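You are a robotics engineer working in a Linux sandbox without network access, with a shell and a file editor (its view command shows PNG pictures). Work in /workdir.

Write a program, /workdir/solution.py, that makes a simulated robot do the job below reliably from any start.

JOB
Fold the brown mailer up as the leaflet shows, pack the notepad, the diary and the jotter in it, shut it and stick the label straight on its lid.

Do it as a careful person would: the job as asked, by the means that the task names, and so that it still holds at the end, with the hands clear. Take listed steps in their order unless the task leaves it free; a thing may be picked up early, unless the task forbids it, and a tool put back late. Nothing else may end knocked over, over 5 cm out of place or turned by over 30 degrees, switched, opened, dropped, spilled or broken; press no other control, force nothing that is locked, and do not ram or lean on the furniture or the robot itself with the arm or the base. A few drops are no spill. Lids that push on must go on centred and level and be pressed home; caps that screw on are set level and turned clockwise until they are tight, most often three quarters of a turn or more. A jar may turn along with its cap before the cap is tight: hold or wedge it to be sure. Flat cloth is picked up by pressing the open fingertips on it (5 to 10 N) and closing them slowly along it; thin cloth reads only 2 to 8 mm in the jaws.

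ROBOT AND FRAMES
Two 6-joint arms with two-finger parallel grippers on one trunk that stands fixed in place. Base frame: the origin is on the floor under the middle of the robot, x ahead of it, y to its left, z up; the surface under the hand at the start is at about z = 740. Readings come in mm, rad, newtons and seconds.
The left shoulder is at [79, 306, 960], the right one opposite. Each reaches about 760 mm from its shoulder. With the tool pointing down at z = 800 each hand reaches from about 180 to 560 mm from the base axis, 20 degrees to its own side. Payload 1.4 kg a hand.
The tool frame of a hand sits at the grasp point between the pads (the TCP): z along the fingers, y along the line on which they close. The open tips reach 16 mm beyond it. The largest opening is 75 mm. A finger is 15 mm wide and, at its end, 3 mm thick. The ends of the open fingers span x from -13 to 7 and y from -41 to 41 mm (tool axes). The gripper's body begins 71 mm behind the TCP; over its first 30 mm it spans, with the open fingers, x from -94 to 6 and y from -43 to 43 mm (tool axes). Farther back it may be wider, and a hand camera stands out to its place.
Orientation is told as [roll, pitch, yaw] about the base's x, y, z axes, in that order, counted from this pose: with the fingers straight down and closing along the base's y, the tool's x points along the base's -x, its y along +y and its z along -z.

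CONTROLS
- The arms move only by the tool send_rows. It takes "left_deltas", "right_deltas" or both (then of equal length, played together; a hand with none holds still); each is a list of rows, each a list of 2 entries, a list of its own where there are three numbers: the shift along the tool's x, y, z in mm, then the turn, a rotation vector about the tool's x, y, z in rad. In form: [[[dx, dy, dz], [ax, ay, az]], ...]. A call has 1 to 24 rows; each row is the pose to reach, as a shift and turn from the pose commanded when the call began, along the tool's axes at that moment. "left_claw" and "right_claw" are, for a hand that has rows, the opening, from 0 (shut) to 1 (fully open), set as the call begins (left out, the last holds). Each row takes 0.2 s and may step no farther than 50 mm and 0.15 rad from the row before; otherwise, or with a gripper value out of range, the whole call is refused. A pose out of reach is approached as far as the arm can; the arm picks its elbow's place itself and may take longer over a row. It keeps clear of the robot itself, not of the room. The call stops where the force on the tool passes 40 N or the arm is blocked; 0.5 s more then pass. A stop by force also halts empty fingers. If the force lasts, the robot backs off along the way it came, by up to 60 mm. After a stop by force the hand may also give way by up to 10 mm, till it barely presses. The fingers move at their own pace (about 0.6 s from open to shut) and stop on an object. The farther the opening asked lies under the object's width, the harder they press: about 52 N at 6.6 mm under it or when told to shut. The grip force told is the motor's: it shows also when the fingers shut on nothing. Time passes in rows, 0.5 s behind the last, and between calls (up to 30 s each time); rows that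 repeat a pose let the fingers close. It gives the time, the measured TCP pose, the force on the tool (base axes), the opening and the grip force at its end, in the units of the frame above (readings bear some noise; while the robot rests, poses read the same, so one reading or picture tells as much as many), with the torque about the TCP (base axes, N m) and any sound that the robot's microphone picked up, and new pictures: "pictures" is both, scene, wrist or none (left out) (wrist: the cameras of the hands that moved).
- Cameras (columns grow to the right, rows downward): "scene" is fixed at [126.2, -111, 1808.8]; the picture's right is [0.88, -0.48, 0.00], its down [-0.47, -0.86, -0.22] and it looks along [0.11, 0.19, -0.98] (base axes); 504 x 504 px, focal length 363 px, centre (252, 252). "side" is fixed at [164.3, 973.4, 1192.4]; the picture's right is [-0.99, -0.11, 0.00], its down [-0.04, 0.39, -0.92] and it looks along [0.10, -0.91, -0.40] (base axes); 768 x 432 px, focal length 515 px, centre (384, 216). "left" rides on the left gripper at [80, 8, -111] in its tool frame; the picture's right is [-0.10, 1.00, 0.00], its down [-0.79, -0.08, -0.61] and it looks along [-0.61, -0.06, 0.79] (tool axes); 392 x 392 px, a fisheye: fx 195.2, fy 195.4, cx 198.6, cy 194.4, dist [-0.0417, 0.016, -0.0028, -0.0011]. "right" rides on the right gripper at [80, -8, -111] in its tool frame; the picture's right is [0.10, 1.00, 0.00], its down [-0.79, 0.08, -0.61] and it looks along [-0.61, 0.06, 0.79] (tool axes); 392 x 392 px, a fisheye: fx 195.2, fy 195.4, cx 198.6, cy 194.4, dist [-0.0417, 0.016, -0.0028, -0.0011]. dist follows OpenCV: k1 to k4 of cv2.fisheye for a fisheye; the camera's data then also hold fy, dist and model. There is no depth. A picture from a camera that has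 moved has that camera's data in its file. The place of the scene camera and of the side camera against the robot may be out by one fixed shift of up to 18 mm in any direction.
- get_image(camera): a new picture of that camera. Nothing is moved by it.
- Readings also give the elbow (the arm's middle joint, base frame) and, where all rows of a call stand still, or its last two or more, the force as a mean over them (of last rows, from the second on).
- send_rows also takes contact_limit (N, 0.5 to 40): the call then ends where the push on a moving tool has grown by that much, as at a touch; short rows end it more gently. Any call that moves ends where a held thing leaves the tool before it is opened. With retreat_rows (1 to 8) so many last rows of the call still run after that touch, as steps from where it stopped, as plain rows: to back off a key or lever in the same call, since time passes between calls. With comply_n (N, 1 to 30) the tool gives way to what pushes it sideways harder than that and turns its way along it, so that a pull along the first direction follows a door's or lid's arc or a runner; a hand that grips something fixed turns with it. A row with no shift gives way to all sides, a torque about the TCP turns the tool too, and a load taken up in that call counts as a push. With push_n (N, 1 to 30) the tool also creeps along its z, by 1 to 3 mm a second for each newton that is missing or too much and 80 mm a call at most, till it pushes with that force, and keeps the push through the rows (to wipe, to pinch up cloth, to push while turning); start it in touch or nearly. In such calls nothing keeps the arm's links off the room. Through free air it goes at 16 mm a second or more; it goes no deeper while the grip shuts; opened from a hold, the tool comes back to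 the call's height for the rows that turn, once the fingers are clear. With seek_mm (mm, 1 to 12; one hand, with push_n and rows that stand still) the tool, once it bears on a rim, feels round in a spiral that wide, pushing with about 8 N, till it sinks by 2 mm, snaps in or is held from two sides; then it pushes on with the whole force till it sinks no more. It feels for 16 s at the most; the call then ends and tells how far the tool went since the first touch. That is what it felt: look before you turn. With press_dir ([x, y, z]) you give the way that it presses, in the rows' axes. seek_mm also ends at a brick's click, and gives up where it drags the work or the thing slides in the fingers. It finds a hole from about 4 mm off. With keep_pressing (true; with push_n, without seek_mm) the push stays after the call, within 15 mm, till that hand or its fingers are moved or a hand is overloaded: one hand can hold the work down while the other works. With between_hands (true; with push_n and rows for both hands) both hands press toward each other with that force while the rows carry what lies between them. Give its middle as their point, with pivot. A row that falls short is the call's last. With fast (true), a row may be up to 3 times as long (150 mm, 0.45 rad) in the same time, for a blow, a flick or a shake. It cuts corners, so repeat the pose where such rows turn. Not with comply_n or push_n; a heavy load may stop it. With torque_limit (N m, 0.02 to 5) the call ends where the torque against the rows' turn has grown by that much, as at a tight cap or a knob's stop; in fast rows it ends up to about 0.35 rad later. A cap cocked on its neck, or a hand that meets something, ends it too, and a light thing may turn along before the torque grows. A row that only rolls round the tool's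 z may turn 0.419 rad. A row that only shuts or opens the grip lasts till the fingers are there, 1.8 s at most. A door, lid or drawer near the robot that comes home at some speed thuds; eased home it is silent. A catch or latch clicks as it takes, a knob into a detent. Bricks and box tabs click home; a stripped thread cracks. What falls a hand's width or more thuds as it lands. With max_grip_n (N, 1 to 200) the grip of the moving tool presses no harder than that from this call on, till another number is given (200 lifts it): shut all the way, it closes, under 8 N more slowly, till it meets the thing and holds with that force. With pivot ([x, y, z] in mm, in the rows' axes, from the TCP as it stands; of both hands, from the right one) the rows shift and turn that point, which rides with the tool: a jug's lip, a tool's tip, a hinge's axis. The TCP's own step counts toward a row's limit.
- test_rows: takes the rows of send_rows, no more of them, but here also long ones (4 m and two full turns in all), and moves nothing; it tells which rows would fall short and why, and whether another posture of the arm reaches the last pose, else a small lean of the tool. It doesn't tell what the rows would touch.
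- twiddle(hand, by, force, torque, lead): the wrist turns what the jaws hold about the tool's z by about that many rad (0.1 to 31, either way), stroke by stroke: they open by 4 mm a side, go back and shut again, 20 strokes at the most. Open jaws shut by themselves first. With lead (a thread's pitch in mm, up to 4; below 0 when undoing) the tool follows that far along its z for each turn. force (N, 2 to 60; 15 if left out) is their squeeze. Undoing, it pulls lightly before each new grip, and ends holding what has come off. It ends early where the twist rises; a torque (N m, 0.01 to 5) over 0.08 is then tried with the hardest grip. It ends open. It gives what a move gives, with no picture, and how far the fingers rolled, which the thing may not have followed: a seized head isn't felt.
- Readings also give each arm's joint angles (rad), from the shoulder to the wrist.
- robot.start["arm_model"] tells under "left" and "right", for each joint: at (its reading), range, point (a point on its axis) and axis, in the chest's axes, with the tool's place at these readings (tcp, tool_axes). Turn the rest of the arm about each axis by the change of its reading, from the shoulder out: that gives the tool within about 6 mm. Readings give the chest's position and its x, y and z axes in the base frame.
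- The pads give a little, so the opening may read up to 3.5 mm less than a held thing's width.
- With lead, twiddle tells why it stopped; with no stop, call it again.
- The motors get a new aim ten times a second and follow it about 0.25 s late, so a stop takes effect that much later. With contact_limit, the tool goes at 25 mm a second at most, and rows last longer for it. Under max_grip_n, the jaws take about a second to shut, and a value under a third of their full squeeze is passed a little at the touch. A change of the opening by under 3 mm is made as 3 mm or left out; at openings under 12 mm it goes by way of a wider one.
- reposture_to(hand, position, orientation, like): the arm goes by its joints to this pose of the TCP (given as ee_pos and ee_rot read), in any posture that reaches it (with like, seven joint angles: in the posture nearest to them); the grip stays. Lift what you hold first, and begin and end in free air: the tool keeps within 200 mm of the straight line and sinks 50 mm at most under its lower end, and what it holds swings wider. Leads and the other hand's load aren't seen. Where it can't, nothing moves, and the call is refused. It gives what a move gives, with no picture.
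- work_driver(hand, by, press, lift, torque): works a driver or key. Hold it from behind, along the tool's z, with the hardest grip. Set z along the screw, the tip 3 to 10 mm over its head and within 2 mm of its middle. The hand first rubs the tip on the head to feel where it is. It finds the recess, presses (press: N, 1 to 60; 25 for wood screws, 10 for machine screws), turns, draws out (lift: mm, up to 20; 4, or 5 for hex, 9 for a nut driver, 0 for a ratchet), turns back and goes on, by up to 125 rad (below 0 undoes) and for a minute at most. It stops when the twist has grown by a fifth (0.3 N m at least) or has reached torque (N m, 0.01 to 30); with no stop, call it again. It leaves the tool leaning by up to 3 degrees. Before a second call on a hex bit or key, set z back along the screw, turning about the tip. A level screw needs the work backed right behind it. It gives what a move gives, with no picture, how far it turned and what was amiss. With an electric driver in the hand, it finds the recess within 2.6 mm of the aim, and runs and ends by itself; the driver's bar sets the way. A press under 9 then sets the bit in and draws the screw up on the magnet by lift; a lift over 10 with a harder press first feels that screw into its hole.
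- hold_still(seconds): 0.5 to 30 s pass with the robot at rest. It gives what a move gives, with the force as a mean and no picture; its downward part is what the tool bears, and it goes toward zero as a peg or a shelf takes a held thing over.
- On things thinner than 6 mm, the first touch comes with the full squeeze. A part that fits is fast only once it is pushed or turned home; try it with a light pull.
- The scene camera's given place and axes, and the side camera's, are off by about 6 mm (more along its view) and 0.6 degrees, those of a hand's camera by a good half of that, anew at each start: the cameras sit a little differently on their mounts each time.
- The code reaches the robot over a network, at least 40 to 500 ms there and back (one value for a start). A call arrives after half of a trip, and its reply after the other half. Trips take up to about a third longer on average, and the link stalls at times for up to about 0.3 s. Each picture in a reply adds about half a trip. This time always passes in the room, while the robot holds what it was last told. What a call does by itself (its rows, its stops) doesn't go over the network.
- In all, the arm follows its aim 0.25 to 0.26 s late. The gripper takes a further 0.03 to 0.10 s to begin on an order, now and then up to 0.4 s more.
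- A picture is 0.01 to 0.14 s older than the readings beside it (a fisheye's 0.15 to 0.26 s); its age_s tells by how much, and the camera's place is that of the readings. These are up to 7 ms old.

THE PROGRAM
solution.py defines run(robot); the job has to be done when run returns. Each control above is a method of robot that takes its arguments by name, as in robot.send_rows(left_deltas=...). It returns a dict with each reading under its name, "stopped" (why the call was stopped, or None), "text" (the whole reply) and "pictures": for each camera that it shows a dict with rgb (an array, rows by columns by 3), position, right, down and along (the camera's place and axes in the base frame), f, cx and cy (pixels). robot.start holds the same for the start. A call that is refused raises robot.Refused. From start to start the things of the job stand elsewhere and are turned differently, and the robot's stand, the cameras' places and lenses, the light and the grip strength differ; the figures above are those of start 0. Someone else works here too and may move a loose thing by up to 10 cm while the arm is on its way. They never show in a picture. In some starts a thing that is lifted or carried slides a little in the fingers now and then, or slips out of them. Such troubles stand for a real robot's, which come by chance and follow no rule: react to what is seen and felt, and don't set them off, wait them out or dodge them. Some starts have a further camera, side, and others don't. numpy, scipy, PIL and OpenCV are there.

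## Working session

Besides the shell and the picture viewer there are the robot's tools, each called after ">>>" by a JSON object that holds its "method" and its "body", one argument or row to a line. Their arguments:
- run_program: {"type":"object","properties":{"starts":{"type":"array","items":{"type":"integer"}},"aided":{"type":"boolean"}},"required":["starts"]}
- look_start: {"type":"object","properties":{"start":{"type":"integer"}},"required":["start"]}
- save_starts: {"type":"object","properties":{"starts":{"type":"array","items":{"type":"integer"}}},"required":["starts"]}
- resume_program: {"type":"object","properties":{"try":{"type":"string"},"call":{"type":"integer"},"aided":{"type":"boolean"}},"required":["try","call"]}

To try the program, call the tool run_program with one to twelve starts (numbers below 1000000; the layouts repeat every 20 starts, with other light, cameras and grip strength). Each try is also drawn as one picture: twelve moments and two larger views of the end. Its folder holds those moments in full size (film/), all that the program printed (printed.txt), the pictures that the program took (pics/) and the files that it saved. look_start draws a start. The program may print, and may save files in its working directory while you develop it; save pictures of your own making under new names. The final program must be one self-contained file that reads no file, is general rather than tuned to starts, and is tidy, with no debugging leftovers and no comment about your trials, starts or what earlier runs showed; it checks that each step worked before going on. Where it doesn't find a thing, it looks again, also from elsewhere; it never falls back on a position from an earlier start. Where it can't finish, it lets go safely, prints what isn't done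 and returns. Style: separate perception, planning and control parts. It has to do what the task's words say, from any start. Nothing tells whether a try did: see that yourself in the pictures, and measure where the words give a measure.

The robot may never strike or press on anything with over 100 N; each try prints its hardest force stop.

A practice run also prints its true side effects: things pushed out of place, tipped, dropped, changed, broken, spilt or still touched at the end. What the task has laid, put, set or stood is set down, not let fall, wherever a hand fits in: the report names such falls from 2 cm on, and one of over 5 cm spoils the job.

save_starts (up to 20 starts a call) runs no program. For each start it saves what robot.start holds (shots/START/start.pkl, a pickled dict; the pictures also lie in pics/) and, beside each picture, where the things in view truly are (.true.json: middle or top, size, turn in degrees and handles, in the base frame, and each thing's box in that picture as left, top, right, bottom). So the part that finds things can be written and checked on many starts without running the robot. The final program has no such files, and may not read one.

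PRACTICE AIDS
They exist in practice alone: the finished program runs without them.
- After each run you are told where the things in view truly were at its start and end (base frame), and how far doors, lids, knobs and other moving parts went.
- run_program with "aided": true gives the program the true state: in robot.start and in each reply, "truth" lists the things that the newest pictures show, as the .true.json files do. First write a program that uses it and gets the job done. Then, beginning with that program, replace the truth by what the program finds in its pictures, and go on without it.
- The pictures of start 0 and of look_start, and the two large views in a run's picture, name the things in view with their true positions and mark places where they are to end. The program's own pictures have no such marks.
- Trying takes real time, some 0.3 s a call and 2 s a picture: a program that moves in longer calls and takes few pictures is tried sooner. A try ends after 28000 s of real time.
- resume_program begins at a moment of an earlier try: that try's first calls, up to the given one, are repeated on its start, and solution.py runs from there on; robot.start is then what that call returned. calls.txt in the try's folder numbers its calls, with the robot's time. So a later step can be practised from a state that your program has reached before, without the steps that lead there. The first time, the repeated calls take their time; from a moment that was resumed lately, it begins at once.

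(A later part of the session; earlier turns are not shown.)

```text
truly, at the end (base frame, mm): brown mailer inside top [348.0, -7.0, 743.0], turned -91.0 degrees; label middle [346.0, -28.0, 799.0], turned -90.0 degrees; brown mailer lid middle [345.0, -7.0, 797.0], turned to 91.1 degrees (shut 90.0, open 0.0); brown mailer back wall middle [403.0, -8.0, 771.0], turned to 91.2 degrees (shut 90.0, open 0.0); brown mailer right wall top middle [343.0, -112.0, 800.0], turned to 83.8 degrees (shut 90.0, open 0.0); brown mailer left wall top middle [345.0, 98.0, 800.0], turned to 80.4 degrees (shut 90.0, open 0.0); brown mailer tuck flap middle [288.0, -6.0, 769.0], turned to 88.5 degrees (shut 90.0, open 0.0); brown mailer right inner wall middle [343.0, -109.0, 772.0], turned to 95.5 degrees (shut 90.0, open 0.0); brown mailer front wall middle [285.0, -6.0, 770.0], turned to 89.2 degrees (shut 90.0, open 0.0); brown mailer left lid wing middle [345.0, 85.0, 776.0], turned to 101.9 degrees (shut 90.0, open 0.0); brown mailer right outer wall middle [343.0, -116.0, 771.0], turned to 89.6 degrees (shut 90.0, open 0.0); brown mailer left inner wall middle [345.0, 94.0, 772.0], turned to 98.8 degrees (shut 90.0, open 0.0); brown mailer left outer wall middle [345.0, 101.0, 771.0], turned to 89.6 degrees (shut 90.0, open 0.0); label feeder middle [544.0, -267.0, 777.0], turned -88.0 degrees; leaflet middle [779.0, -4.0, 873.0], turned -97.0 degrees
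truly, parts that move: brown mailer front wall turns from 90 (shut) to 0 (open) degrees: 0 at the start, 0 to 162.1 on the way, 89.2 at the end; brown mailer right front ear turns from 90 (shut) to 0 (open) degrees: -0 at the start, -78.8 to 172 on the way, 89.5 at the end; brown mailer left front ear turns from 90 (shut) to 0 (open) degrees: -0 at the start, -78.8 to 172 on the way, 89.5 at the end; brown mailer back wall turns from 90 (shut) to 0 (open) degrees: -0 at the start, -0 to 92.2 on the way, 91.2 at the end; brown mailer right outer wall turns from 90 (shut) to 0 (open) degrees: 0 at the start, 0 to 90.5 on the way, 89.6 at the end; brown mailer left outer wall turns from 90 (shut) to 0 (open) degrees: 0 at the start, 0 to 90.5 on the way, 89.6 at the end; brown mailer right wall top turns from 90 (shut) to 0 (open) degrees: 0 at the start, 0 to 98.2 on the way, 83.8 at the end; brown mailer left wall top turns from 90 (shut) to 0 (open) degrees: 0 at the start, 0 to 98.3 on the way, 80.4 at the end

start 98: the program ran to its end; ended at 801 s after 520 calls; force stops 0; side effects: order label is still touched; picture: runs/157_start98/film.png
truly, at the start (base frame, mm): brown mailer middle [407.0, -66.0, 741.0], turned -60.0 degrees; notepad middle [336.0, 329.0, 748.0], turned -76.0 degrees; brown mailer inside top [410.0, -64.0, 743.0], turned -60.0 degrees; diary middle [506.0, 238.0, 748.0], turned -119.0 degrees; jotter middle [491.0, 373.0, 748.0], turned 60.0 degrees; label middle [604.0, -322.0, 815.0], turned -59.0 degrees; brown mailer front wall middle [331.0, -109.0, 741.0], turned to 0.0 degrees (shut 90.0, open 0.0); brown mailer left front ear middle [267.0, 5.0, 741.0], turned to -0.0 degrees (shut 90.0, open 0.0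); brown mailer left inner wall middle [307.0, 109.0, 741.0], turned to 0.0 degrees (shut 90.0, open 0.0); brown mailer right front ear middle [397.0, -223.0, 741.0], turned to -0.0 degrees (shut 90.0, open 0.0); brown mailer left wall top middle [323.0, 82.0, 741.0], turned to 0.0 degrees (shut 90.0, open 0.0); brown mailer left outer wall middle [339.0, 54.0, 741.0], turned to 0.0 degrees (shut 90.0, open 0.0); brown mailer right outer wall middle [475.0, -185.0, 741.0], turned to 0.0 degrees (shut 90.0, open 0.0); brown mailer back wall middle [483.0, -22.0, 741.0], turned to -0.0 degrees (shut 90.0, open 0.0); brown mailer left back ear middle [417.0, 91.0, 741.0], turned to 0.0 degrees (shut 90.0, open 0.0); brown mailer right wall top middle [491.0, -213.0, 741.0], turned to 0.0 degrees (shut 90.0, open 0.0)
truly, at the end (base frame, mm): brown mailer middle [339.0, -11.0, 741.0], turned -90.0 degrees; brown mailer inside top [343.0, -11.0, 743.0], turned -90.0 degrees; label middle [361.0, -75.0, 928.0], turned -87.0 degrees; brown mailer right wall top middle [339.0, -116.0, 800.0], turned to 80.6 degrees (shut 90.0, open 0.0); brown mailer lid middle [340.0, -11.0, 797.0], turned to 91.0 degrees (shut 90.0, open 0.0); brown mailer right inner wall middle [339.0, -112.0, 772.0], turned to 98.6 degrees (shut 90.0, open 0.0); brown mailer right outer wall middle [339.0, -119.0, 771.0], turned to 89.6 degrees (shut 90.0, open 0.0); brown mailer left wall top middle [340.0, 94.0, 800.0], turned to 81.1 degrees (shut 90.0, open 0.0); brown mailer front wall middle [280.0, -10.0, 770.0], turned to 89.2 degrees (shut 90.0, open 0.0); brown mailer tuck flap middle [283.0, -10.0, 769.0], turned to 88.6 degrees (shut 90.0, open 0.0); brown mailer back wall middle [398.0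, -11.0, 771.0], turned to 91.3 degrees (shut 90.0, open 0.0); brown mailer left inner wall middle [340.0, 91.0, 772.0], turned to 98.1 degrees (shut 90.0, open 0.0); brown mailer left outer wall middle [340.0, 98.0, 771.0], turned to 89.6 degrees (shut 90.0, open 0.0); label feeder middle [637.0, -303.0, 777.0], turned -59.0 degrees
truly, parts that move: brown mailer front wall turns from 90 (shut) to 0 (open) degrees: 0 at the start, 0 to 162 on the way, 89.2 at the end; brown mailer left front ear turns from 90 (shut) to 0 (open) degrees: -0 at the start, -78.9 to 162.8 on the way, 89.5 at the end; brown mailer left inner wall turns from 90 (shut) to 0 (open) degrees: 0 at the start, 0 to 111.7 on the way, 98.1 at the end; brown mailer right front ear turns from 90 (shut) to 0 (open) degrees: -0 at the start, -78.9 to 171.9 on the way, 89.5 at the end; brown mailer left wall top turns from 90 (shut) to 0 (open) degrees: 0 at the start, 0 to 98 on the way, 81.1 at the end; brown mailer left outer wall turns from 90 (shut) to 0 (open) degrees: 0 at the start, 0 to 90.5 on the way, 89.6 at the end; brown mailer right outer wall turns from 90 (shut) to 0 (open) degrees: 0 at the start, 0 to 90.5 on the way, 89.6 at the end; brown mailer back wall turns from 90 (shut) to 0 (open) degrees: -0 at the start, -0 to 92.2 on the way, 91.3 at the end

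start 99: the program ran to its end; ended at 898 s after 532 calls; force stops 0; side effects: none; picture: runs/157_start99/film.png
truly, at the start (base frame, mm): brown mailer middle [267.0, 75.0, 741.0], turned -116.0 degrees; notepad middle [458.0, 469.0, 748.0], turned 93.0 degrees; brown mailer inside top [270.0, 74.0, 743.0], turned -116.0 degrees; diary middle [322.0, 385.0, 748.0], turned -47.0 degrees; jotter middle [518.0, 335.0, 748.0], turned -90.0 degrees; label middle [333.0, -298.0, 815.0], turned -70.0 degrees; brown mailer right back ear middle [287.0, -80.0, 741.0], turned to 0.0 degrees (shut 90.0, open 0.0); brown mailer right outer wall middle [206.0, -48.0, 741.0], turned to 0.0 degrees (shut 90.0, open 0.0); brown mailer back wall middle [346.0, 37.0, 741.0], turned to -0.0 degrees (shut 90.0, open 0.0); brown mailer right wall top middle [192.0, -77.0, 741.0], turned to 0.0 degrees (shut 90.0, open 0.0); brown mailer right inner wall middle [178.0, -106.0, 741.0], turned to 0.0 degrees (shut 90.0, open 0.0); brown mailer right lid wing middle [372.0, -108.0, 741.0], turned to 0.0 degrees (shut 90.0, open 0.0); brown mailer right front ear middle [131.0, -4.0, 741.0], turned to -0.0 degrees (shut 90.0, open 0.0); brown mailer lid middle [423.0, -1.0, 741.0], turned to -0.0 degrees (shut 90.0, open 0.0); brown mailer front wall middle [188.0, 114.0, 741.0], turned to 0.0 degrees (shut 90.0, open 0.0); brown mailer left front ear middle [246.0, 231.0, 741.0], turned to -0.0 degrees (shut 90.0, open 0.0)
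truly, at the end (base frame, mm): brown mailer middle [385.0, 1.0, 741.0], turned -87.0 degrees; brown mailer inside top [389.0, 1.0, 743.0], turned -87.0 degrees; label middle [386.0, -20.0, 799.0], turned -86.0 degrees; brown mailer lid middle [386.0, 1.0, 797.0], turned to 91.3 degrees (shut 90.0, open 0.0); brown mailer right wall top middle [391.0, -104.0, 800.0], turned to 88.0 degrees (shut 90.0, open 0.0); brown mailer back wall middle [444.0, 4.0, 771.0], turned to 91.0 degrees (shut 90.0, open 0.0); brown mailer left wall top middle [379.0, 106.0, 800.0], turned to 84.0 degrees (shut 90.0, open 0.0); brown mailer tuck flap middle [329.0, -2.0, 769.0], turned to 88.2 degrees (shut 90.0, open 0.0); brown mailer right inner wall middle [391.0, -100.0, 771.0], turned to 91.3 degrees (shut 90.0, open 0.0); brown mailer front wall middle [326.0, -2.0, 770.0], turned to 89.4 degrees (shut 90.0, open 0.0); brown mailer right outer wall middle [392.0, -107.0, 771.0], turned to 89.5 degrees (shut 90.0, open 0.0); brown mailer left inner wall middle [380.0, 102.0, 772.0], turned to 95.3 degrees (shut 90.0, open 0.0); brown mailer left outer wall middle [379.0, 109.0, 771.0], turned to 89.5 degrees (shut 90.0, open 0.0); label feeder middle [368.0, -285.0, 777.0], turned -70.0 degrees; leaflet middle [742.0, 140.0, 873.0], turned -86.0 degrees
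truly, parts that move: brown mailer right back ear turns from 90 (shut) to 0 (open) degrees: 0 at the start, 0 to 171.7 on the way, 89.5 at the end; brown mailer right outer wall turns from 90 (shut) to 0 (open) degrees: 0 at the start, 0 to 90.5 on the way, 89.5 at the end; brown mailer back wall turns from 90 (shut) to 0 (open) degrees: -0 at the start, -0 to 92.3 on the way, 91 at the end; brown mailer right wall top turns from 90 (shut) to 0 (open) degrees: 0 at the start, 0 to 98.2 on the way, 88 at the end; brown mailer right inner wall turns from 90 (shut) to 0 (open) degrees: 0 at the start, 0 to 106.4 on the way, 91.3 at the end; brown mailer right lid wing turns from 90 (shut) to 0 (open) degrees: 0 at the start, -1.9 to 172 on the way, 102.9 at the end; brown mailer right front ear turns from 90 (shut) to 0 (open) degrees: -0 at the start, -78.8 to 172 on the way, 89.5 at the end; brown mailer lid turns from 90 (shut) to 0 (open) degrees: -0 at the start, -1 to 91.5 on the way, 91.3 at the end

start 103: the program ran to its end; ended at 731 s after 493 calls; force stops 0; side effects: none; picture: runs/157_start103/film.png
truly, at the start (base frame, mm): brown mailer middle [353.0, 103.0, 741.0], turned -89.0 degrees; notepad middle [314.0, 564.0, 748.0], turned 166.0 degrees; brown mailer inside top [357.0, 104.0, 743.0], turned -89.0 degrees; diary middle [454.0, 553.0, 748.0], turned -152.0 degrees; jotter middle [511.0, 375.0, 748.0], turned 42.0 degrees; label middle [245.0, -223.0, 815.0], turned -55.0 degrees; brown mailer front wall middle [265.0, 102.0, 741.0], turned to 0.0 degrees (shut 90.0, open 0.0); brown mailer right front ear middle [269.0, -29.0, 741.0], turned to -0.0 degrees (shut 90.0, open 0.0); brown mailer right outer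 wall middle [356.0, -34.0, 741.0], turned to -0.0 degrees (shut 90.0, open 0.0); brown mailer right wall top middle [356.0, -66.0, 741.0], turned to 0.0 degrees (shut 90.0, open 0.0); brown mailer right inner wall middle [357.0, -98.0, 741.0], turned to 0.0 degrees (shut 90.0, open 0.0); brown mailer back wall middle [441.0, 105.0, 741.0], turned to -0.0 degrees (shut 90.0, open 0.0); brown mailer right back ear middle [442.0, -26.0, 741.0], turned to 0.0 degrees (shut 90.0, open 0.0); brown mailer left front ear middle [264.0, 233.0, 741.0], turned to -0.0 degrees (shut 90.0, open 0.0); label feeder middle [276.0, -201.0, 777.0], turned -55.0 degrees; brown mailer left outer wall middle [351.0, 241.0, 741.0], turned to -0.0 degrees (shut 90.0, open 0.0)
truly, at the end (base frame, mm): brown mailer inside top [436.0, 48.0, 743.0], turned -86.0 degrees; label middle [429.0, 29.0, 799.0], turned -86.0 degrees; brown mailer lid middle [432.0, 48.0, 797.0], turned to 91.2 degrees (shut 90.0, open 0.0); brown mailer right wall top middle [439.0, -57.0, 800.0], turned to 81.3 degrees (shut 90.0, open 0.0); brown mailer back wall middle [490.0, 52.0, 771.0], turned to 91.1 degrees (shut 90.0, open 0.0); brown mailer left wall top middle [424.0, 153.0, 800.0], turned to 82.1 degrees (shut 90.0, open 0.0); brown mailer right inner wall middle [438.0, -53.0, 772.0], turned to 97.9 degrees (shut 90.0, open 0.0); brown mailer tuck flap middle [375.0, 44.0, 769.0], turned to 88.3 degrees (shut 90.0, open 0.0); brown mailer front wall middle [372.0, 44.0, 770.0], turned to 89.4 degrees (shut 90.0, open 0.0); brown mailer right outer wall middle [439.0, -60.0, 771.0], turned to 89.6 degrees (shut 90.0, open 0.0); brown mailer left inner wall middle [425.0, 149.0, 772.0], turned to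 97.1 degrees (shut 90.0, open 0.0); brown mailer left outer wall middle [424.0, 156.0, 771.0], turned to 89.6 degrees (shut 90.0, open 0.0); label feeder middle [276.0, -201.0, 777.0], turned -55.0 degrees; leaflet middle [744.0, 55.0, 873.0], turned -89.0 degrees
truly, parts that move: brown mailer front wall turns from 90 (shut) to 0 (open) degrees: 0 at the start, 0 to 161.8 on the way, 89.4 at the end; brown mailer right front ear turns from 90 (shut) to 0 (open) degrees: -0 at the start, -78.9 to 172 on the way, 89.5 at the end; brown mailer right outer wall turns from 90 (shut) to 0 (open) degrees: -0 at the start, -0 to 90.5 on the way, 89.6 at the end; brown mailer right wall top turns from 90 (shut) to 0 (open) degrees: 0 at the start, 0 to 98.3 on the way, 81.3 at the end; brown mailer right inner wall turns from 90 (shut) to 0 (open) degrees: 0 at the start, 0 to 111.2 on the way, 97.9 at the end; brown mailer back wall turns from 90 (shut) to 0 (open) degrees: -0 at the start, -0 to 92.2 on the way, 91.1 at the end; brown mailer right back ear turns from 90 (shut) to 0 (open) degrees: 0 at the start, 0 to 171.9 on the way, 89.5 at the end; brown mailer left front ear turns from 90 (shut) to 0 (open) degrees: -0 at the start, -78.9 to 168.3 on the way, 89.5 at the end

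start 106: the program ran to its end; ended at 911 s after 536 calls; force stops 0; side effects: none; picture: runs/157_start106/film.png
truly, at the start (base frame, mm): brown mailer middle [308.0, 43.0, 741.0], turned -94.0 degrees; notepad middle [228.0, 411.0, 748.0], turned -172.0 degrees; brown mailer inside top [312.0, 43.0, 743.0], turned -94.0 degrees; diary middle [419.0, 458.0, 748.0], turned -47.0 degrees; jotter middle [546.0, 340.0, 748.0], turned 119.0 degrees; label middle [406.0, -203.0, 815.0], turned -95.0 degrees; brown mailer front wall middle [221.0, 48.0, 741.0], turned to 0.0 degrees (shut 90.0, open 0.0); brown mailer right front ear middle [213.0, -82.0, 741.0], turned to -0.0 degrees (shut 90.0, open 0.0); brown mailer right outer wall middle [299.0, -94.0, 741.0], turned to 0.0 degrees (shut 90.0, open 0.0); brown mailer back wall middle [396.0, 37.0, 741.0], turned to -0.0 degrees (shut 90.0, open 0.0); brown mailer right wall top middle [297.0, -127.0, 741.0], turned to 0.0 degrees (shut 90.0, open 0.0); brown mailer left front ear middle [230.0, 179.0, 741.0], turned to -0.0 degrees (shut 90.0, open 0.0); brown mailer left outer wall middle [317.0, 180.0, 741.0], turned to 0.0 degrees (shut 90.0, open 0.0); brown mailer right back ear middle [386.0, -93.0, 741.0], turned to 0.0 degrees (shut 90.0, open 0.0); brown mailer left inner wall middle [321.0, 244.0, 741.0], turned to 0.0 degrees (shut 90.0, open 0.0); brown mailer left wall top middle [319.0, 212.0, 741.0], turned to 0.0 degrees (shut 90.0, open 0.0)
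truly, at the end (base frame, mm): brown mailer inside top [355.0, 31.0, 743.0], turned -87.0 degrees; label middle [352.0, 9.0, 799.0], turned -87.0 degrees; brown mailer lid middle [351.0, 30.0, 797.0], turned to 91.0 degrees (shut 90.0, open 0.0); brown mailer right wall top middle [356.0, -75.0, 800.0], turned to 87.3 degrees (shut 90.0, open 0.0); brown mailer back wall middle [409.0, 33.0, 771.0], turned to 91.3 degrees (shut 90.0, open 0.0); brown mailer left wall top middle [346.0, 136.0, 799.0], turned to 93.6 degrees (shut 90.0, open 0.0); brown mailer right inner wall middle [356.0, -71.0, 771.0], turned to 92.0 degrees (shut 90.0, open 0.0); brown mailer tuck flap middle [295.0, 28.0, 769.0], turned to 88.5 degrees (shut 90.0, open 0.0); brown mailer front wall middle [292.0, 28.0, 770.0], turned to 89.2 degrees (shut 90.0, open 0.0); brown mailer left lid wing middle [347.0, 123.0, 776.0], turned to 102.6 degrees (shut 90.0, open 0.0); brown mailer right outer wall middle [356.0, -78.0, 771.0], turned to 89.5 degrees (shut 90.0, open 0.0); brown mailer left inner wall middle [346.0, 132.0, 771.0], turned to 85.7 degrees (shut 90.0, open 0.0); brown mailer left outer wall middle [346.0, 139.0, 771.0], turned to 89.5 degrees (shut 90.0, open 0.0); label feeder middle [443.0, -207.0, 777.0], turned -95.0 degrees; leaflet middle [755.0, 53.0, 873.0], turned -94.0 degrees
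truly, parts that move: brown mailer front wall turns from 90 (shut) to 0 (open) degrees: 0 at the start, 0 to 161.6 on the way, 89.2 at the end; brown mailer right front ear turns from 90 (shut) to 0 (open) degrees: -0 at the start, -78.9 to 172 on the way, 89.5 at the end; brown mailer right outer wall turns from 90 (shut) to 0 (open) degrees: 0 at the start, 0 to 90.5 on the way, 89.5 at the end; brown mailer back wall turns from 90 (shut) to 0 (open) degrees: -0 at the start, -0 to 92.3 on the way, 91.3 at the end; brown mailer right wall top turns from 90 (shut) to 0 (open) degrees: 0 at the start, 0 to 98.1 on the way, 87.3 at the end; brown mailer left front ear turns from 90 (shut) to 0 (open) degrees: -0 at the start, -78.9 to 168.8 on the way, 89.5 at the end; brown mailer left outer wall turns from 90 (shut) to 0 (open) degrees: 0 at the start, 0 to 90.5 on the way, 89.5 at the end; brown mailer right back ear turns from 90 (shut) to 0 (open) degrees: 0 at the start, 0 to 172 on the way, 89.5 at the end

start 87: the program ran to its end; ended at 845 s after 543 calls; force stops 0; side effects: none; picture: runs/157_start87/film.png
truly, at the start (base frame, mm): brown mailer middle [265.0, 85.0, 741.0], turned -102.0 degrees; notepad middle [542.0, 285.0, 748.0], turned 98.0 degrees; brown mailer inside top [269.0, 84.0, 743.0], turned -102.0 degrees; diary middle [421.0, 236.0, 748.0], turned -64.0 degrees; jotter middle [385.0, 360.0, 748.0], turned -20.0 degrees; label middle [347.0, -341.0, 815.0], turned -57.0 degrees; brown mailer right outer wall middle [238.0, -50.0, 741.0], turned to 0.0 degrees (shut 90.0, open 0.0); brown mailer right back ear middle [324.0, -61.0, 741.0], turned to 0.0 degrees (shut 90.0, open 0.0); brown mailer right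 wall top middle [231.0, -81.0, 741.0], turned to 0.0 degrees (shut 90.0, open 0.0); brown mailer back wall middle [352.0, 67.0, 741.0], turned to -0.0 degrees (shut 90.0, open 0.0); brown mailer right front ear middle [154.0, -26.0, 741.0], turned to -0.0 degrees (shut 90.0, open 0.0); brown mailer left inner wall middle [306.0, 283.0, 741.0], turned to 0.0 degrees (shut 90.0, open 0.0); brown mailer right inner wall middle [225.0, -112.0, 741.0], turned to 0.0 degrees (shut 90.0, open 0.0); brown mailer left wall top middle [300.0, 252.0, 741.0], turned to 0.0 degrees (shut 90.0, open 0.0); brown mailer front wall middle [179.0, 103.0, 741.0], turned to 0.0 degrees (shut 90.0, open 0.0); brown mailer left outer wall middle [293.0, 220.0, 741.0], turned to 0.0 degrees (shut 90.0, open 0.0)
truly, at the end (base frame, mm): brown mailer inside top [417.0, -21.0, 743.0], turned -91.0 degrees; label middle [405.0, -41.0, 799.0], turned -91.0 degrees; brown mailer lid middle [414.0, -20.0, 797.0], turned to 91.3 degrees (shut 90.0, open 0.0); brown mailer right wall top middle [412.0, -126.0, 800.0], turned to 81.1 degrees (shut 90.0, open 0.0); brown mailer back wall middle [472.0, -21.0, 771.0], turned to 91.0 degrees (shut 90.0, open 0.0); brown mailer left wall top middle [414.0, 85.0, 800.0], turned to 80.1 degrees (shut 90.0, open 0.0); brown mailer tuck flap middle [357.0, -20.0, 769.0], turned to 88.2 degrees (shut 90.0, open 0.0); brown mailer front wall middle [354.0, -20.0, 770.0], turned to 89.4 degrees (shut 90.0, open 0.0); brown mailer right inner wall middle [412.0, -122.0, 772.0], turned to 98.1 degrees (shut 90.0, open 0.0); brown mailer right outer wall middle [412.0, -129.0, 771.0], turned to 89.6 degrees (shut 90.0, open 0.0); brown mailer left inner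 wall middle [414.0, 81.0, 772.0], turned to 99.1 degrees (shut 90.0, open 0.0); brown mailer left outer wall middle [414.0, 88.0, 771.0], turned to 89.6 degrees (shut 90.0, open 0.0); label feeder middle [379.0, -321.0, 777.0], turned -57.0 degrees; leaflet middle [734.0, 14.0, 873.0], turned -83.0 degrees
truly, parts that move: brown mailer right outer wall turns from 90 (shut) to 0 (open) degrees: 0 at the start, 0 to 90.5 on the way, 89.6 at the end; brown mailer right back ear turns from 90 (shut) to 0 (open) degrees: 0 at the start, 0 to 172 on the way, 89.5 at the end; brown mailer right wall top turns from 90 (shut) to 0 (open) degrees: 0 at the start, 0 to 98.8 on the way, 81.1 at the end; brown mailer back wall turns from 90 (shut) to 0 (open) degrees: -0 at the start, -0 to 92.3 on the way, 91 at the end; brown mailer right front ear turns from 90 (shut) to 0 (open) degrees: -0 at the start, -78.8 to 172 on the way, 89.5 at the end; brown mailer left inner wall turns from 90 (shut) to 0 (open) degrees: 0 at the start, 0 to 111.8 on the way, 99.1 at the end; brown mailer right inner wall turns from 90 (shut) to 0 (open) degrees: 0 at the start, 0 to 112.1 on the way, 98.1 at the end; brown mailer left wall top turns from 90 (shut) to 0 (open) degrees: 0 at the start, 0 to 98.2 on the way, 80.1 at the end

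start 97: the program ran to its end; ended at 566 s after 400 calls; force stops 0; side effects: order box is still touched; order box right back ear is still touched; order box right inner is still touched; picture: runs/157_start97/film.png
truly, at the start (base frame, mm): brown mailer middle [413.0, 83.0, 741.0], turned -108.0 degrees; notepad middle [314.0, 399.0, 748.0], turned 102.0 degrees; brown mailer inside top [416.0, 82.0, 743.0], turned -108.0 degrees; diary middle [488.0, 427.0, 748.0], turned 89.0 degrees; jotter middle [627.0, 350.0, 748.0], turned -63.0 degrees; label middle [421.0, -219.0, 815.0], turned -97.0 degrees; brown mailer left front ear middle [370.0, 235.0, 741.0], turned to -0.0 degrees (shut 90.0, open 0.0); label feeder middle [459.0, -223.0, 777.0], turned -97.0 degrees; brown mailer left wall top middle [465.0, 245.0, 741.0], turned to 0.0 degrees (shut 90.0, open 0.0); brown mailer left inner wall middle [474.0, 275.0, 741.0], turned to 0.0 degrees (shut 90.0, open 0.0); brown mailer left outer wall middle [455.0, 214.0, 741.0], turned to 0.0 degrees (shut 90.0, open 0.0); brown mailer front wall middle [329.0, 110.0, 741.0], turned to 0.0 degrees (shut 90.0, open 0.0); brown mailer right inner wall middle [351.0, -108.0, 741.0], turned to 0.0 degrees (shut 90.0, open 0.0); brown mailer left back ear middle [535.0, 182.0, 741.0], turned to 0.0 degrees (shut 90.0, open 0.0); brown mailer right wall top middle [361.0, -78.0, 741.0], turned to 0.0 degrees (shut 90.0, open 0.0); brown mailer right front ear middle [290.0, -15.0, 741.0], turned to -0.0 degrees (shut 90.0, open 0.0)
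truly, at the end (base frame, mm): brown mailer middle [312.0, 113.0, 741.0], turned -74.0 degrees; notepad middle [311.0, 432.0, 748.0], turned 103.0 degrees; brown mailer inside top [316.0, 114.0, 743.0], turned -74.0 degrees; diary middle [488.0, 427.0, 748.0], turned 89.0 degrees; jotter middle [471.0, 565.0, 748.0], turned -63.0 degrees; label middle [421.0, -219.0, 815.0], turned -97.0 degrees; brown mailer right back ear middle [402.0, 24.0, 779.0], turned to 80.0 degrees (shut 90.0, open 0.0); brown mailer right outer wall middle [349.0, -17.0, 754.0], turned to 26.4 degrees (shut 90.0, open 0.0); brown mailer back wall middle [390.0, 135.0, 761.0], turned to 43.3 degrees (shut 90.0, open 0.0); brown mailer right front ear middle [302.0, -1.0, 775.0], turned to 87.8 degrees (shut 90.0, open 0.0); brown mailer right inner wall middle [351.0, -22.0, 790.0], turned to 77.8 degrees (shut 90.0, open 0.0); brown mailer right wall top middle [357.0, -43.0, 770.0], turned to 39.4 degrees (shut 90.0, open 0.0); brown mailer front wall middle [248.0, 94.0, 769.0], turned to 74.4 degrees (shut 90.0, open 0.0); brown mailer right lid wing middle [483.0, 38.0, 821.0], turned to -1.3 degrees (shut 90.0, open 0.0); brown mailer lid middle [450.0, 152.0, 821.0], turned to 0.5 degrees (shut 90.0, open 0.0); brown mailer left front ear middle [240.0, 211.0, 775.0], turned to 69.5 degrees (shut 90.0, open 0.0)
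truly, parts that move: brown mailer left front ear turns from 90 (shut) to 0 (open) degrees: -0 at the start, -78.9 to 172 on the way, 69.5 at the end; brown mailer left wall top turns from 90 (shut) to 0 (open) degrees: 0 at the start, 0 to 0.3 on the way, 0.1 at the end; brown mailer left inner wall turns from 90 (shut) to 0 (open) degrees: 0 at the start, 0 to 0 on the way, -0 at the end; brown mailer left outer wall turns from 90 (shut) to 0 (open) degrees: 0 at the start, 0 to 0.9 on the way, 0 at the end; brown mailer front wall turns from 90 (shut) to 0 (open) degrees: 0 at the start, 0 to 162 on the way, 74.4 at the end; brown mailer right inner wall turns from 90 (shut) to 0 (open) degrees: 0 at the start, 0 to 118.3 on the way, 77.8 at the end; brown mailer left back ear turns from 90 (shut) to 0 (open) degrees: 0 at the start, 0 to 172 on the way, 89 at the end; brown mailer right wall top turns from 90 (shut) to 0 (open) degrees: 0 at the start, 0 to 73.3 on the way, 39.4 at the end
```

```bash
cd /workdir; ./ov 157 8
```

```text
## 157_start103
 [401] rect sight (-1.4,0.1,-1.4) drop 1.19 ('true', ([-2., 2., 0.]))
 [427] rect sight (-1.6,-0.1,-1.5) drop 1.21 ('true', ([-2., 2., 0.]))
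 hold 50 52 -1 station [425. 43.] 3 label [ 239. -226.] 35
 left way 0
 [450] rect align (-1.7,1.7,-0.4) drop 0.80 ('true', ([0., 2., 1.]))
 left way 0
 [485] rect inspect (-4.6,2.4,0.7) drop 0.95 ('true', ([-6., 0., -1.]))
== done @485 cpu 70
## 157_start106
 [404] swing_lid_down/shut: stopped in row 17 (right hand): the held thing left the tool; the commanded pose is now the measured one
 [406] swing_lid_down/shut: stopped in row 1 (right hand): the held thing left the tool; the commanded pose is now the measured one
 [407] swing_lid_down/shut: stopped in row 7 (right hand): the held thing left the tool; the commanded pose is now the measured one
 BLOCKED stopped in row 7 (right hand): the held thing left the tool; the comma swing_lid_down/shut
 [428] swing_lid_down/shut: stopped in row 4 (right hand): the held thing left the tool; the commanded pose is now the measured one
 [445] rect sight (-0.9,-1.5,-1.9) drop 1.31 ('true', ([-0., 1., 0.]))
 hold 50 0 1 station [365. 36.] 3 label [ 419. -202.] -5
 left way 0
## 157_start80
 [417] swing_lid_down/shut: stopped in row 17 (right hand): the held thing left the tool; the commanded pose is now the measured one
 [434] rect sight (-1.5,-1.6,-1.7) drop 1.40 ('true', ([-2., -1., 0.]))
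 [463] rect sight (-1.2,-1.6,-1.6) drop 1.39 ('true', ([-2., -1., 0.]))
 hold 50 45 -1 station [430. -2.] 3 label [ 290. -278.] 16
 left way 0
 [489] rect align (-3.2,-3.9,-0.7) drop 0.65 ('true', ([-2., -2., 3.]))
 left way 0
 [524] rect inspect (-1.7,3.7,-0.6) drop 1.00 ('true', ([-2., 2., -1.]))
## 157_start87
 [424] swing_lid_down/shut: stopped in row 17 (right hand): the held thing left the tool; the commanded pose is now the measured one
 [426] swing_lid_down/shut: stopped in row 1 (right hand): the held thing left the tool; the commanded pose is now the measured one
 [443] rect sight (-1.8,1.6,-5.9) drop 1.20 ('true', ([0., 1., 0.]))
 [473] rect sight (-1.9,1.6,-2.7) drop 1.22 ('true', ([0., 1., 0.]))
 hold 50 30 -1 station [424. -12.] 1 label [ 361. -336.] 33
 left way 0
 [500] rect align (8.7,1.7,0.5) drop 0.81 ('true', ([2., 1., 3.]))
 left way 0
## 157_start90
 [439] rect sight (-1.9,-0.6,-2.5) drop 1.25 ('true', ([-2., 1., 0.]))
 hold 50 -15 1 station [348. -10.] -1 label [ 340. -356.] -38
 left way 0
 [467] rect align (-8.3,3.1,0.1) drop 0.85 ('true', ([-5., 3., 0.]))
 left way 0
 [502] rect inspect (2.2,-0.0,0.8) drop 0.92 ('true', ([ 1., -1., -1.]))
== done @502 cpu 77
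 label (([ 3., -21., 59.]), (2.8), 2)
## 157_start91
 [425] swing_lid_down/shut: stopped in row 9 (right hand): the held thing left the tool; the commanded pose is now the measured one
 [442] rect sight (-1.3,2.2,-4.6) drop 1.37 ('true', ([-2., 1., 0.]))
 [474] rect sight (-0.4,-1.8,-1.3) drop 1.39 ('true', ([-1., -4., 0.]))
 hold 42 15 -1 station [367. 3.] 13 label [ 400. -476.] 35
 left way 1
 [504] rect align (-5.3,-2.9,-0.5) drop 0.82 ('true', ([-7., -1., 2.]))
 left way 0
 [539] rect inspect (-1.6,0.8,1.0) drop 0.98 ('true', ([-4., 0., -1.]))
## 157_start92
 [451] rect sight (-2.4,-1.2,-0.6) drop 1.36 ('true', ([-1., -1., 0.]))
 hold 50 -15 1 station [359. -4.] -1 label [ 345. -399.] -31
 left way 0
 [484] rect align (-2.1,1.9,1.1) drop 0.87 ('true', ([-0., 3., -1.]))
 left way 0
 [519] rect inspect (2.0,-0.6,-1.0) drop 1.00 ('true', ([ 0., -1., -1.]))
== done @519 cpu 76
 label (([ 2., -21., 59.]), (-0.8), 2)
## 157_start93
 [404] swing_lid_down/shut: stopped in row 17 (right hand): the held thing left the tool; the commanded pose is now the measured one
 [421] rect sight (-0.5,-1.3,-1.0) drop 1.32 ('true', ([ 0., -0., 0.]))
 hold 35 0 1 station [356. -7.] 0 label [ 393. -310.] 20
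 left way 0
 [455] rect align (-9.0,-0.5,-0.0) drop 0.85 ('true', ([-6., 0., 1.]))
 left way 1
 [491] rect inspect (3.0,0.1,0.8) drop 0.90 ('true', ([ 1., -1., -1.]))
== done @491 cpu 72
## 157_start95
 [411] rect sight (-2.3,-2.5,2.6) drop 1.40 ('true', ([-2., -1., 0.]))
 hold 50 0 1 station [357. -4.] 0 label [ 517. -266.] 3
 left way 0
 [476] rect align (-3.4,1.0,0.0) drop 0.90 ('true', ([-1., 1., -0.]))
 left way 0
 [511] rect inspect (1.5,-0.6,0.4) drop 0.99 ('true', ([ 1., -2., -1.]))
== done @511 cpu 76
 label (([ 3., -22., 59.]), (0.2), 2)
## 157_start97
Trying again: the right wall does not click into the floor.
 BLOCKED the left hand falls short take_front_wall/hold_front_wall
Trying again: the front wall is not caught.
 BLOCKED the left hand falls short take_front_wall/hold_front_wall
 BLOCKED the left hand falls short take_front_wall/hold_front_wall
 BLOCKED the left hand falls short take_front_wall/hold_front_wall
EXC Failed the front wall is not caught [('fold_right_wall', 1708), ('hold_front_wall', 1882)]
## 157_start98
 [437] swing_lid_down/shut: stopped in row 9 (right hand): the held thing left the tool; the commanded pose is now the measured one
 [454] rect sight (-2.2,-2.5,0.2) drop 1.48 ('true', ([ 1., -2., 0.]))
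 hold 42 -15 1 station [338. -10.] 0 label [ 602. -321.] 30
 left way 0
 [493] rect align (-1.3,-1.4,-1.3) drop 0.43 ('true', ([-3., -1., 0.]))
 BLOCKED the label is not in the fingers align/stick
 BLOCKED the right hand falls short travel/put_back
Trying again: the right hand falls short.
## 157_start99
 [409] swing_lid_down/shut: stopped in row 4 (right hand): the held thing left the tool; the commanded pose is now the measured one
 [426] rect sight (-5.5,-0.7,-2.1) drop 1.26 ('true', ([-4., 0., 0.]))
 [459] rect sight (-5.1,-0.9,-2.1) drop 1.28 ('true', ([-4., 0., 0.]))
 hold 50 45 -1 station [389. -5.] 2 label [ 332. -303.] 19
 left way 0
 [489] rect align (2.3,-1.4,-1.3) drop 0.82 ('true', ([ 4., -2., 1.]))
 left way 0
 [524] rect inspect (-0.4,-0.1,0.6) drop 0.99 ('true', ([-4., -1., -1.]))
```

```bash
cd /workdir && ./lg 157_start97 | sed -n '/== 6/,$p' | cut -c1-200 | head -30; ./lg 157_start98 | sed -n '/== 11/,$p' | cut -c1-220; ./lg 157_start106 | sed -n '/== 10/,/== 11/p' | cut -c1-200;  ./lg 157_start87 | tail -8 | cut -c1-200; for r in runs/157_start*; do echo $r $(grep -i "heard" $r/log.txt | sed -E 's/ +\[([0-9]+)\] ([a-z_]+)\/.*heard: /\1:\2:/' | cut -c1-40 | tr '\n' ' '); done
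```

```text
== 6 fold_right_wall @220
 [230] loc fold_right_wall (400,148,2) back=34
 [241] loc fold_right_wall (400,148,2) Ro=38
 [249] loc fold_right_wall (395,149,5) back=88 Lw=2 THINKS Lw=16
 [255] loc beside_flap (393,150,4) back=92 lid=-4 THINKS Lw=16
 [269] loc leave_side (388,152,1) Ri=65 Ro=52 Rt=38 THINKS Lw=15
 [273] loc beside_flap (388,152,1) THINKS Lw=15
 [288] loc leave_side (387,152,1) Ri=68 THINKS Lw=14
 [292] loc beside_flap (387,152,1) THINKS Lw=13
 [307] loc leave_side (385,151,1) THINKS Lw=12 Ri=63
 [311] loc beside_flap (385,151,1) THINKS Lw=11 Ri=63
Trying again: the right wall does not click into the floor.
 [321] loc start_over (326,146,9) tilt-7 back=54 Lw=14 lid=2 ERR(-1,5,0) THINKS Ri=56 tilt=0
 [333] loc hold_front_wall (307,123,15) front=88 Lfe=61 Rbe=85 Ri=74 Ro=44 THINKS front=97 Lfe=88 Ri=56 m0.30
 [340] loc hold_front_wall (307,123,15) front=72 Lfe=69 THINKS Lfe=88 Ri=56 m0.26
 [341] take_front_wall/hold_front_wall: left hand out of reach, approached as far as the arm can: row 2 (row 2: the arm would meet the robot's body; short by 6.0 mm and 0.035 rad)
 BLOCKED the left hand falls short take_front_wall/hold_front_wall
 [351] loc hold_front_wall (305,122,17) Rbe=80 Ri=78 Ro=37 THINKS Lfe=88 Rbe=88 Ri=56 Ro=49 m0.28
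Trying again: the front wall is not caught.
 [361] loc start_over (306,111,15) back=44 Ri=64 Ro=41 Rt=33 THINKS Lfe=88 Rbe=88
 [367] take_front_wall/hold_front_wall: left hand out of reach, approached as far as the arm can: row 13 (row 13: the arm would meet the robot's body; short by 7.0 mm and 0.052 rad)
 BLOCKED the left hand falls short take_front_wall/hold_front_wall
 [376] loc hold_front_wall (306,111,16) Ri=78 Ro=26 Rt=39 THINKS Lfe=88 Rbe=88 Ri=65 Ro=39 Rt=33
 [377] take_front_wall/hold_front_wall: left hand out of reach, approached as far as the arm can: row 15 (row 15: the arm would meet the robot's body; short by 10.0 mm and 0.07 rad)
 BLOCKED the left hand falls short take_front_wall/hold_front_wall
 [386] loc hold_front_wall (306,111,16) ERR(2,-2,-0) THINKS Lfe=88 Rbe=88 Ri=65 Ro=39 Rt=33
 [387] take_front_wall/hold_front_wall: left hand out of reach, approached as far as the arm can: row 15 (row 15: the arm would meet the robot's body; short by 9.0 mm and 0.07 rad)
 BLOCKED the left hand falls short take_front_wall/hold_front_wall
 [396] loc hold_front_wall (306,111,16) THINKS Lfe=88 Rbe=88 Ri=65 Ro=39 Rt=33
EXC Failed the front wall is not caught [('fold_right_wall', 1708), ('hold_front_wall', 1882)]
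== 11 stick @448
 [454] rect sight (-2.2,-2.5,0.2) drop 1.48 ('true', array([ 1., -2., 0.]))
 hold 42 -15 1 station [338. -10.] 0 label [ 602. -321.] 30
 left way 0
 [492] loc align (339,-10,0) THINKS Lw=90 Rw=90
 [493] rect align (-1.3,-1.4,-1.3) drop 0.43 ('true', array([-3., -1., 0.]))
 BLOCKED the label is not in the fingers align/stick
 [496] travel/put_back: right hand out of reach, approached as far as the arm can: row 3 (row 3: the arm would meet the other arm; short by 16.0 mm and 0.035 rad)
 BLOCKED the right hand falls short travel/put_back
Trying again: the right hand falls short.
 [497] back_off/start_over: left hand out of reach, approached as far as the arm can: row 1 (row 1: the arm would meet the other arm; short by 8.0 mm and 0.017 rad)
 BLOCKED the left hand falls short back_off/start_over
 [504] loc start_over (338,-10,0) THINKS Rw=90
 [506] travel/step_aside: left hand out of reach, approached as far as the arm can: row 2 (row 2: the arm would meet the other arm; short by 18.0 mm and 0.087 rad)
 BLOCKED the left hand falls short travel/step_aside
Trying again: the left hand falls short.
 [514] loc start_over (338,-10,0) THINKS Rw=90
 [515] travel/step_aside: left hand out of reach, approached as far as the arm can: row 2 (row 2: the arm would meet the other arm; short by 22.0 mm and 0.122 rad)
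 BLOCKED the left hand falls short travel/step_aside
EXC Blocked the left hand falls short [('pl', 139), ('prepare', 2394), ('step_aside', 1530), ('travel', 1527)]
 [515] at exc l [48 109 243] e[4 -21 4] F[5 -3 2] w0 | r [6 -65 213] e[-2 1 -1] F[1 -1 -2] w0
 [519] exc (339,-10,0)
END
== 10 shut @395
 [404] swing_lid_down/shut: stopped in row 17 (right hand): the held thing left the tool; the commanded pose is now the measured one
 [406] swing_lid_down/shut: stopped in row 1 (right hand): the held thing left the tool; the commanded pose is now the measured one
 [407] swing_lid_down/shut: stopped in row 7 (right hand): the held thing left the tool; the commanded pose is now the measured one
 BLOCKED stopped in row 7 (right hand): the held thing left the tool; the comma swing_lid_down/shut
 [420] loc shut (356,33,-1) Li=86 Lt=94 lid=71 tuck=102 THINKS Li=98 Lt=82 Rw=16
 [428] swing_lid_down/shut: stopped in row 4 (right hand): the held thing left the tool; the commanded pose is now the measured one
 [439] loc shut (366,33,3) lid=91 tuck=89 THINKS Li=98 Lt=82 tuck=103
== 11 stick @439
 [500] rect align (8.7,1.7,0.5) drop 0.81 ('true', array([2., 1., 3.]))
 left way 0
 [534] loc inspect (423,-14,0) THINKS Rw=90
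 [535] rect inspect (-7.3,1.1,-0.6) drop 1.00 ('true', array([-10., -1., -1.]))
== done @535 cpu 82
 [543] end (423,-14,0)
 label (array([ -8., -21., 59.]), np.float64(-1.5), 2)
END
runs/157_start103 213:lever_in:click, click 238:lever_in:click, click
runs/157_start106 229:lever_in:click, click 254:lever_in:click, click
runs/157_start80 242:lever_in:click, click 267:lever_in:click, click
runs/157_start87 239:lever_in:click, click 264:lever_in:click, click
runs/157_start90 241:lever_in:click, click 266:lever_in:click, click
runs/157_start91 247:lever_in:click, click 272:lever_in:click, click
runs/157_start92 263:lever_in:click, click 288:lever_in:click, click
runs/157_start93 225:lever_in:click, click 250:lever_in:click, click
runs/157_start95 222:lever_in:click, click 247:lever_in:click, click
runs/157_start97
runs/157_start98 250:lever_in:click, click 275:lever_in:click, click
runs/157_start99 214:lever_in:click, click 240:lever_in:click, click
```

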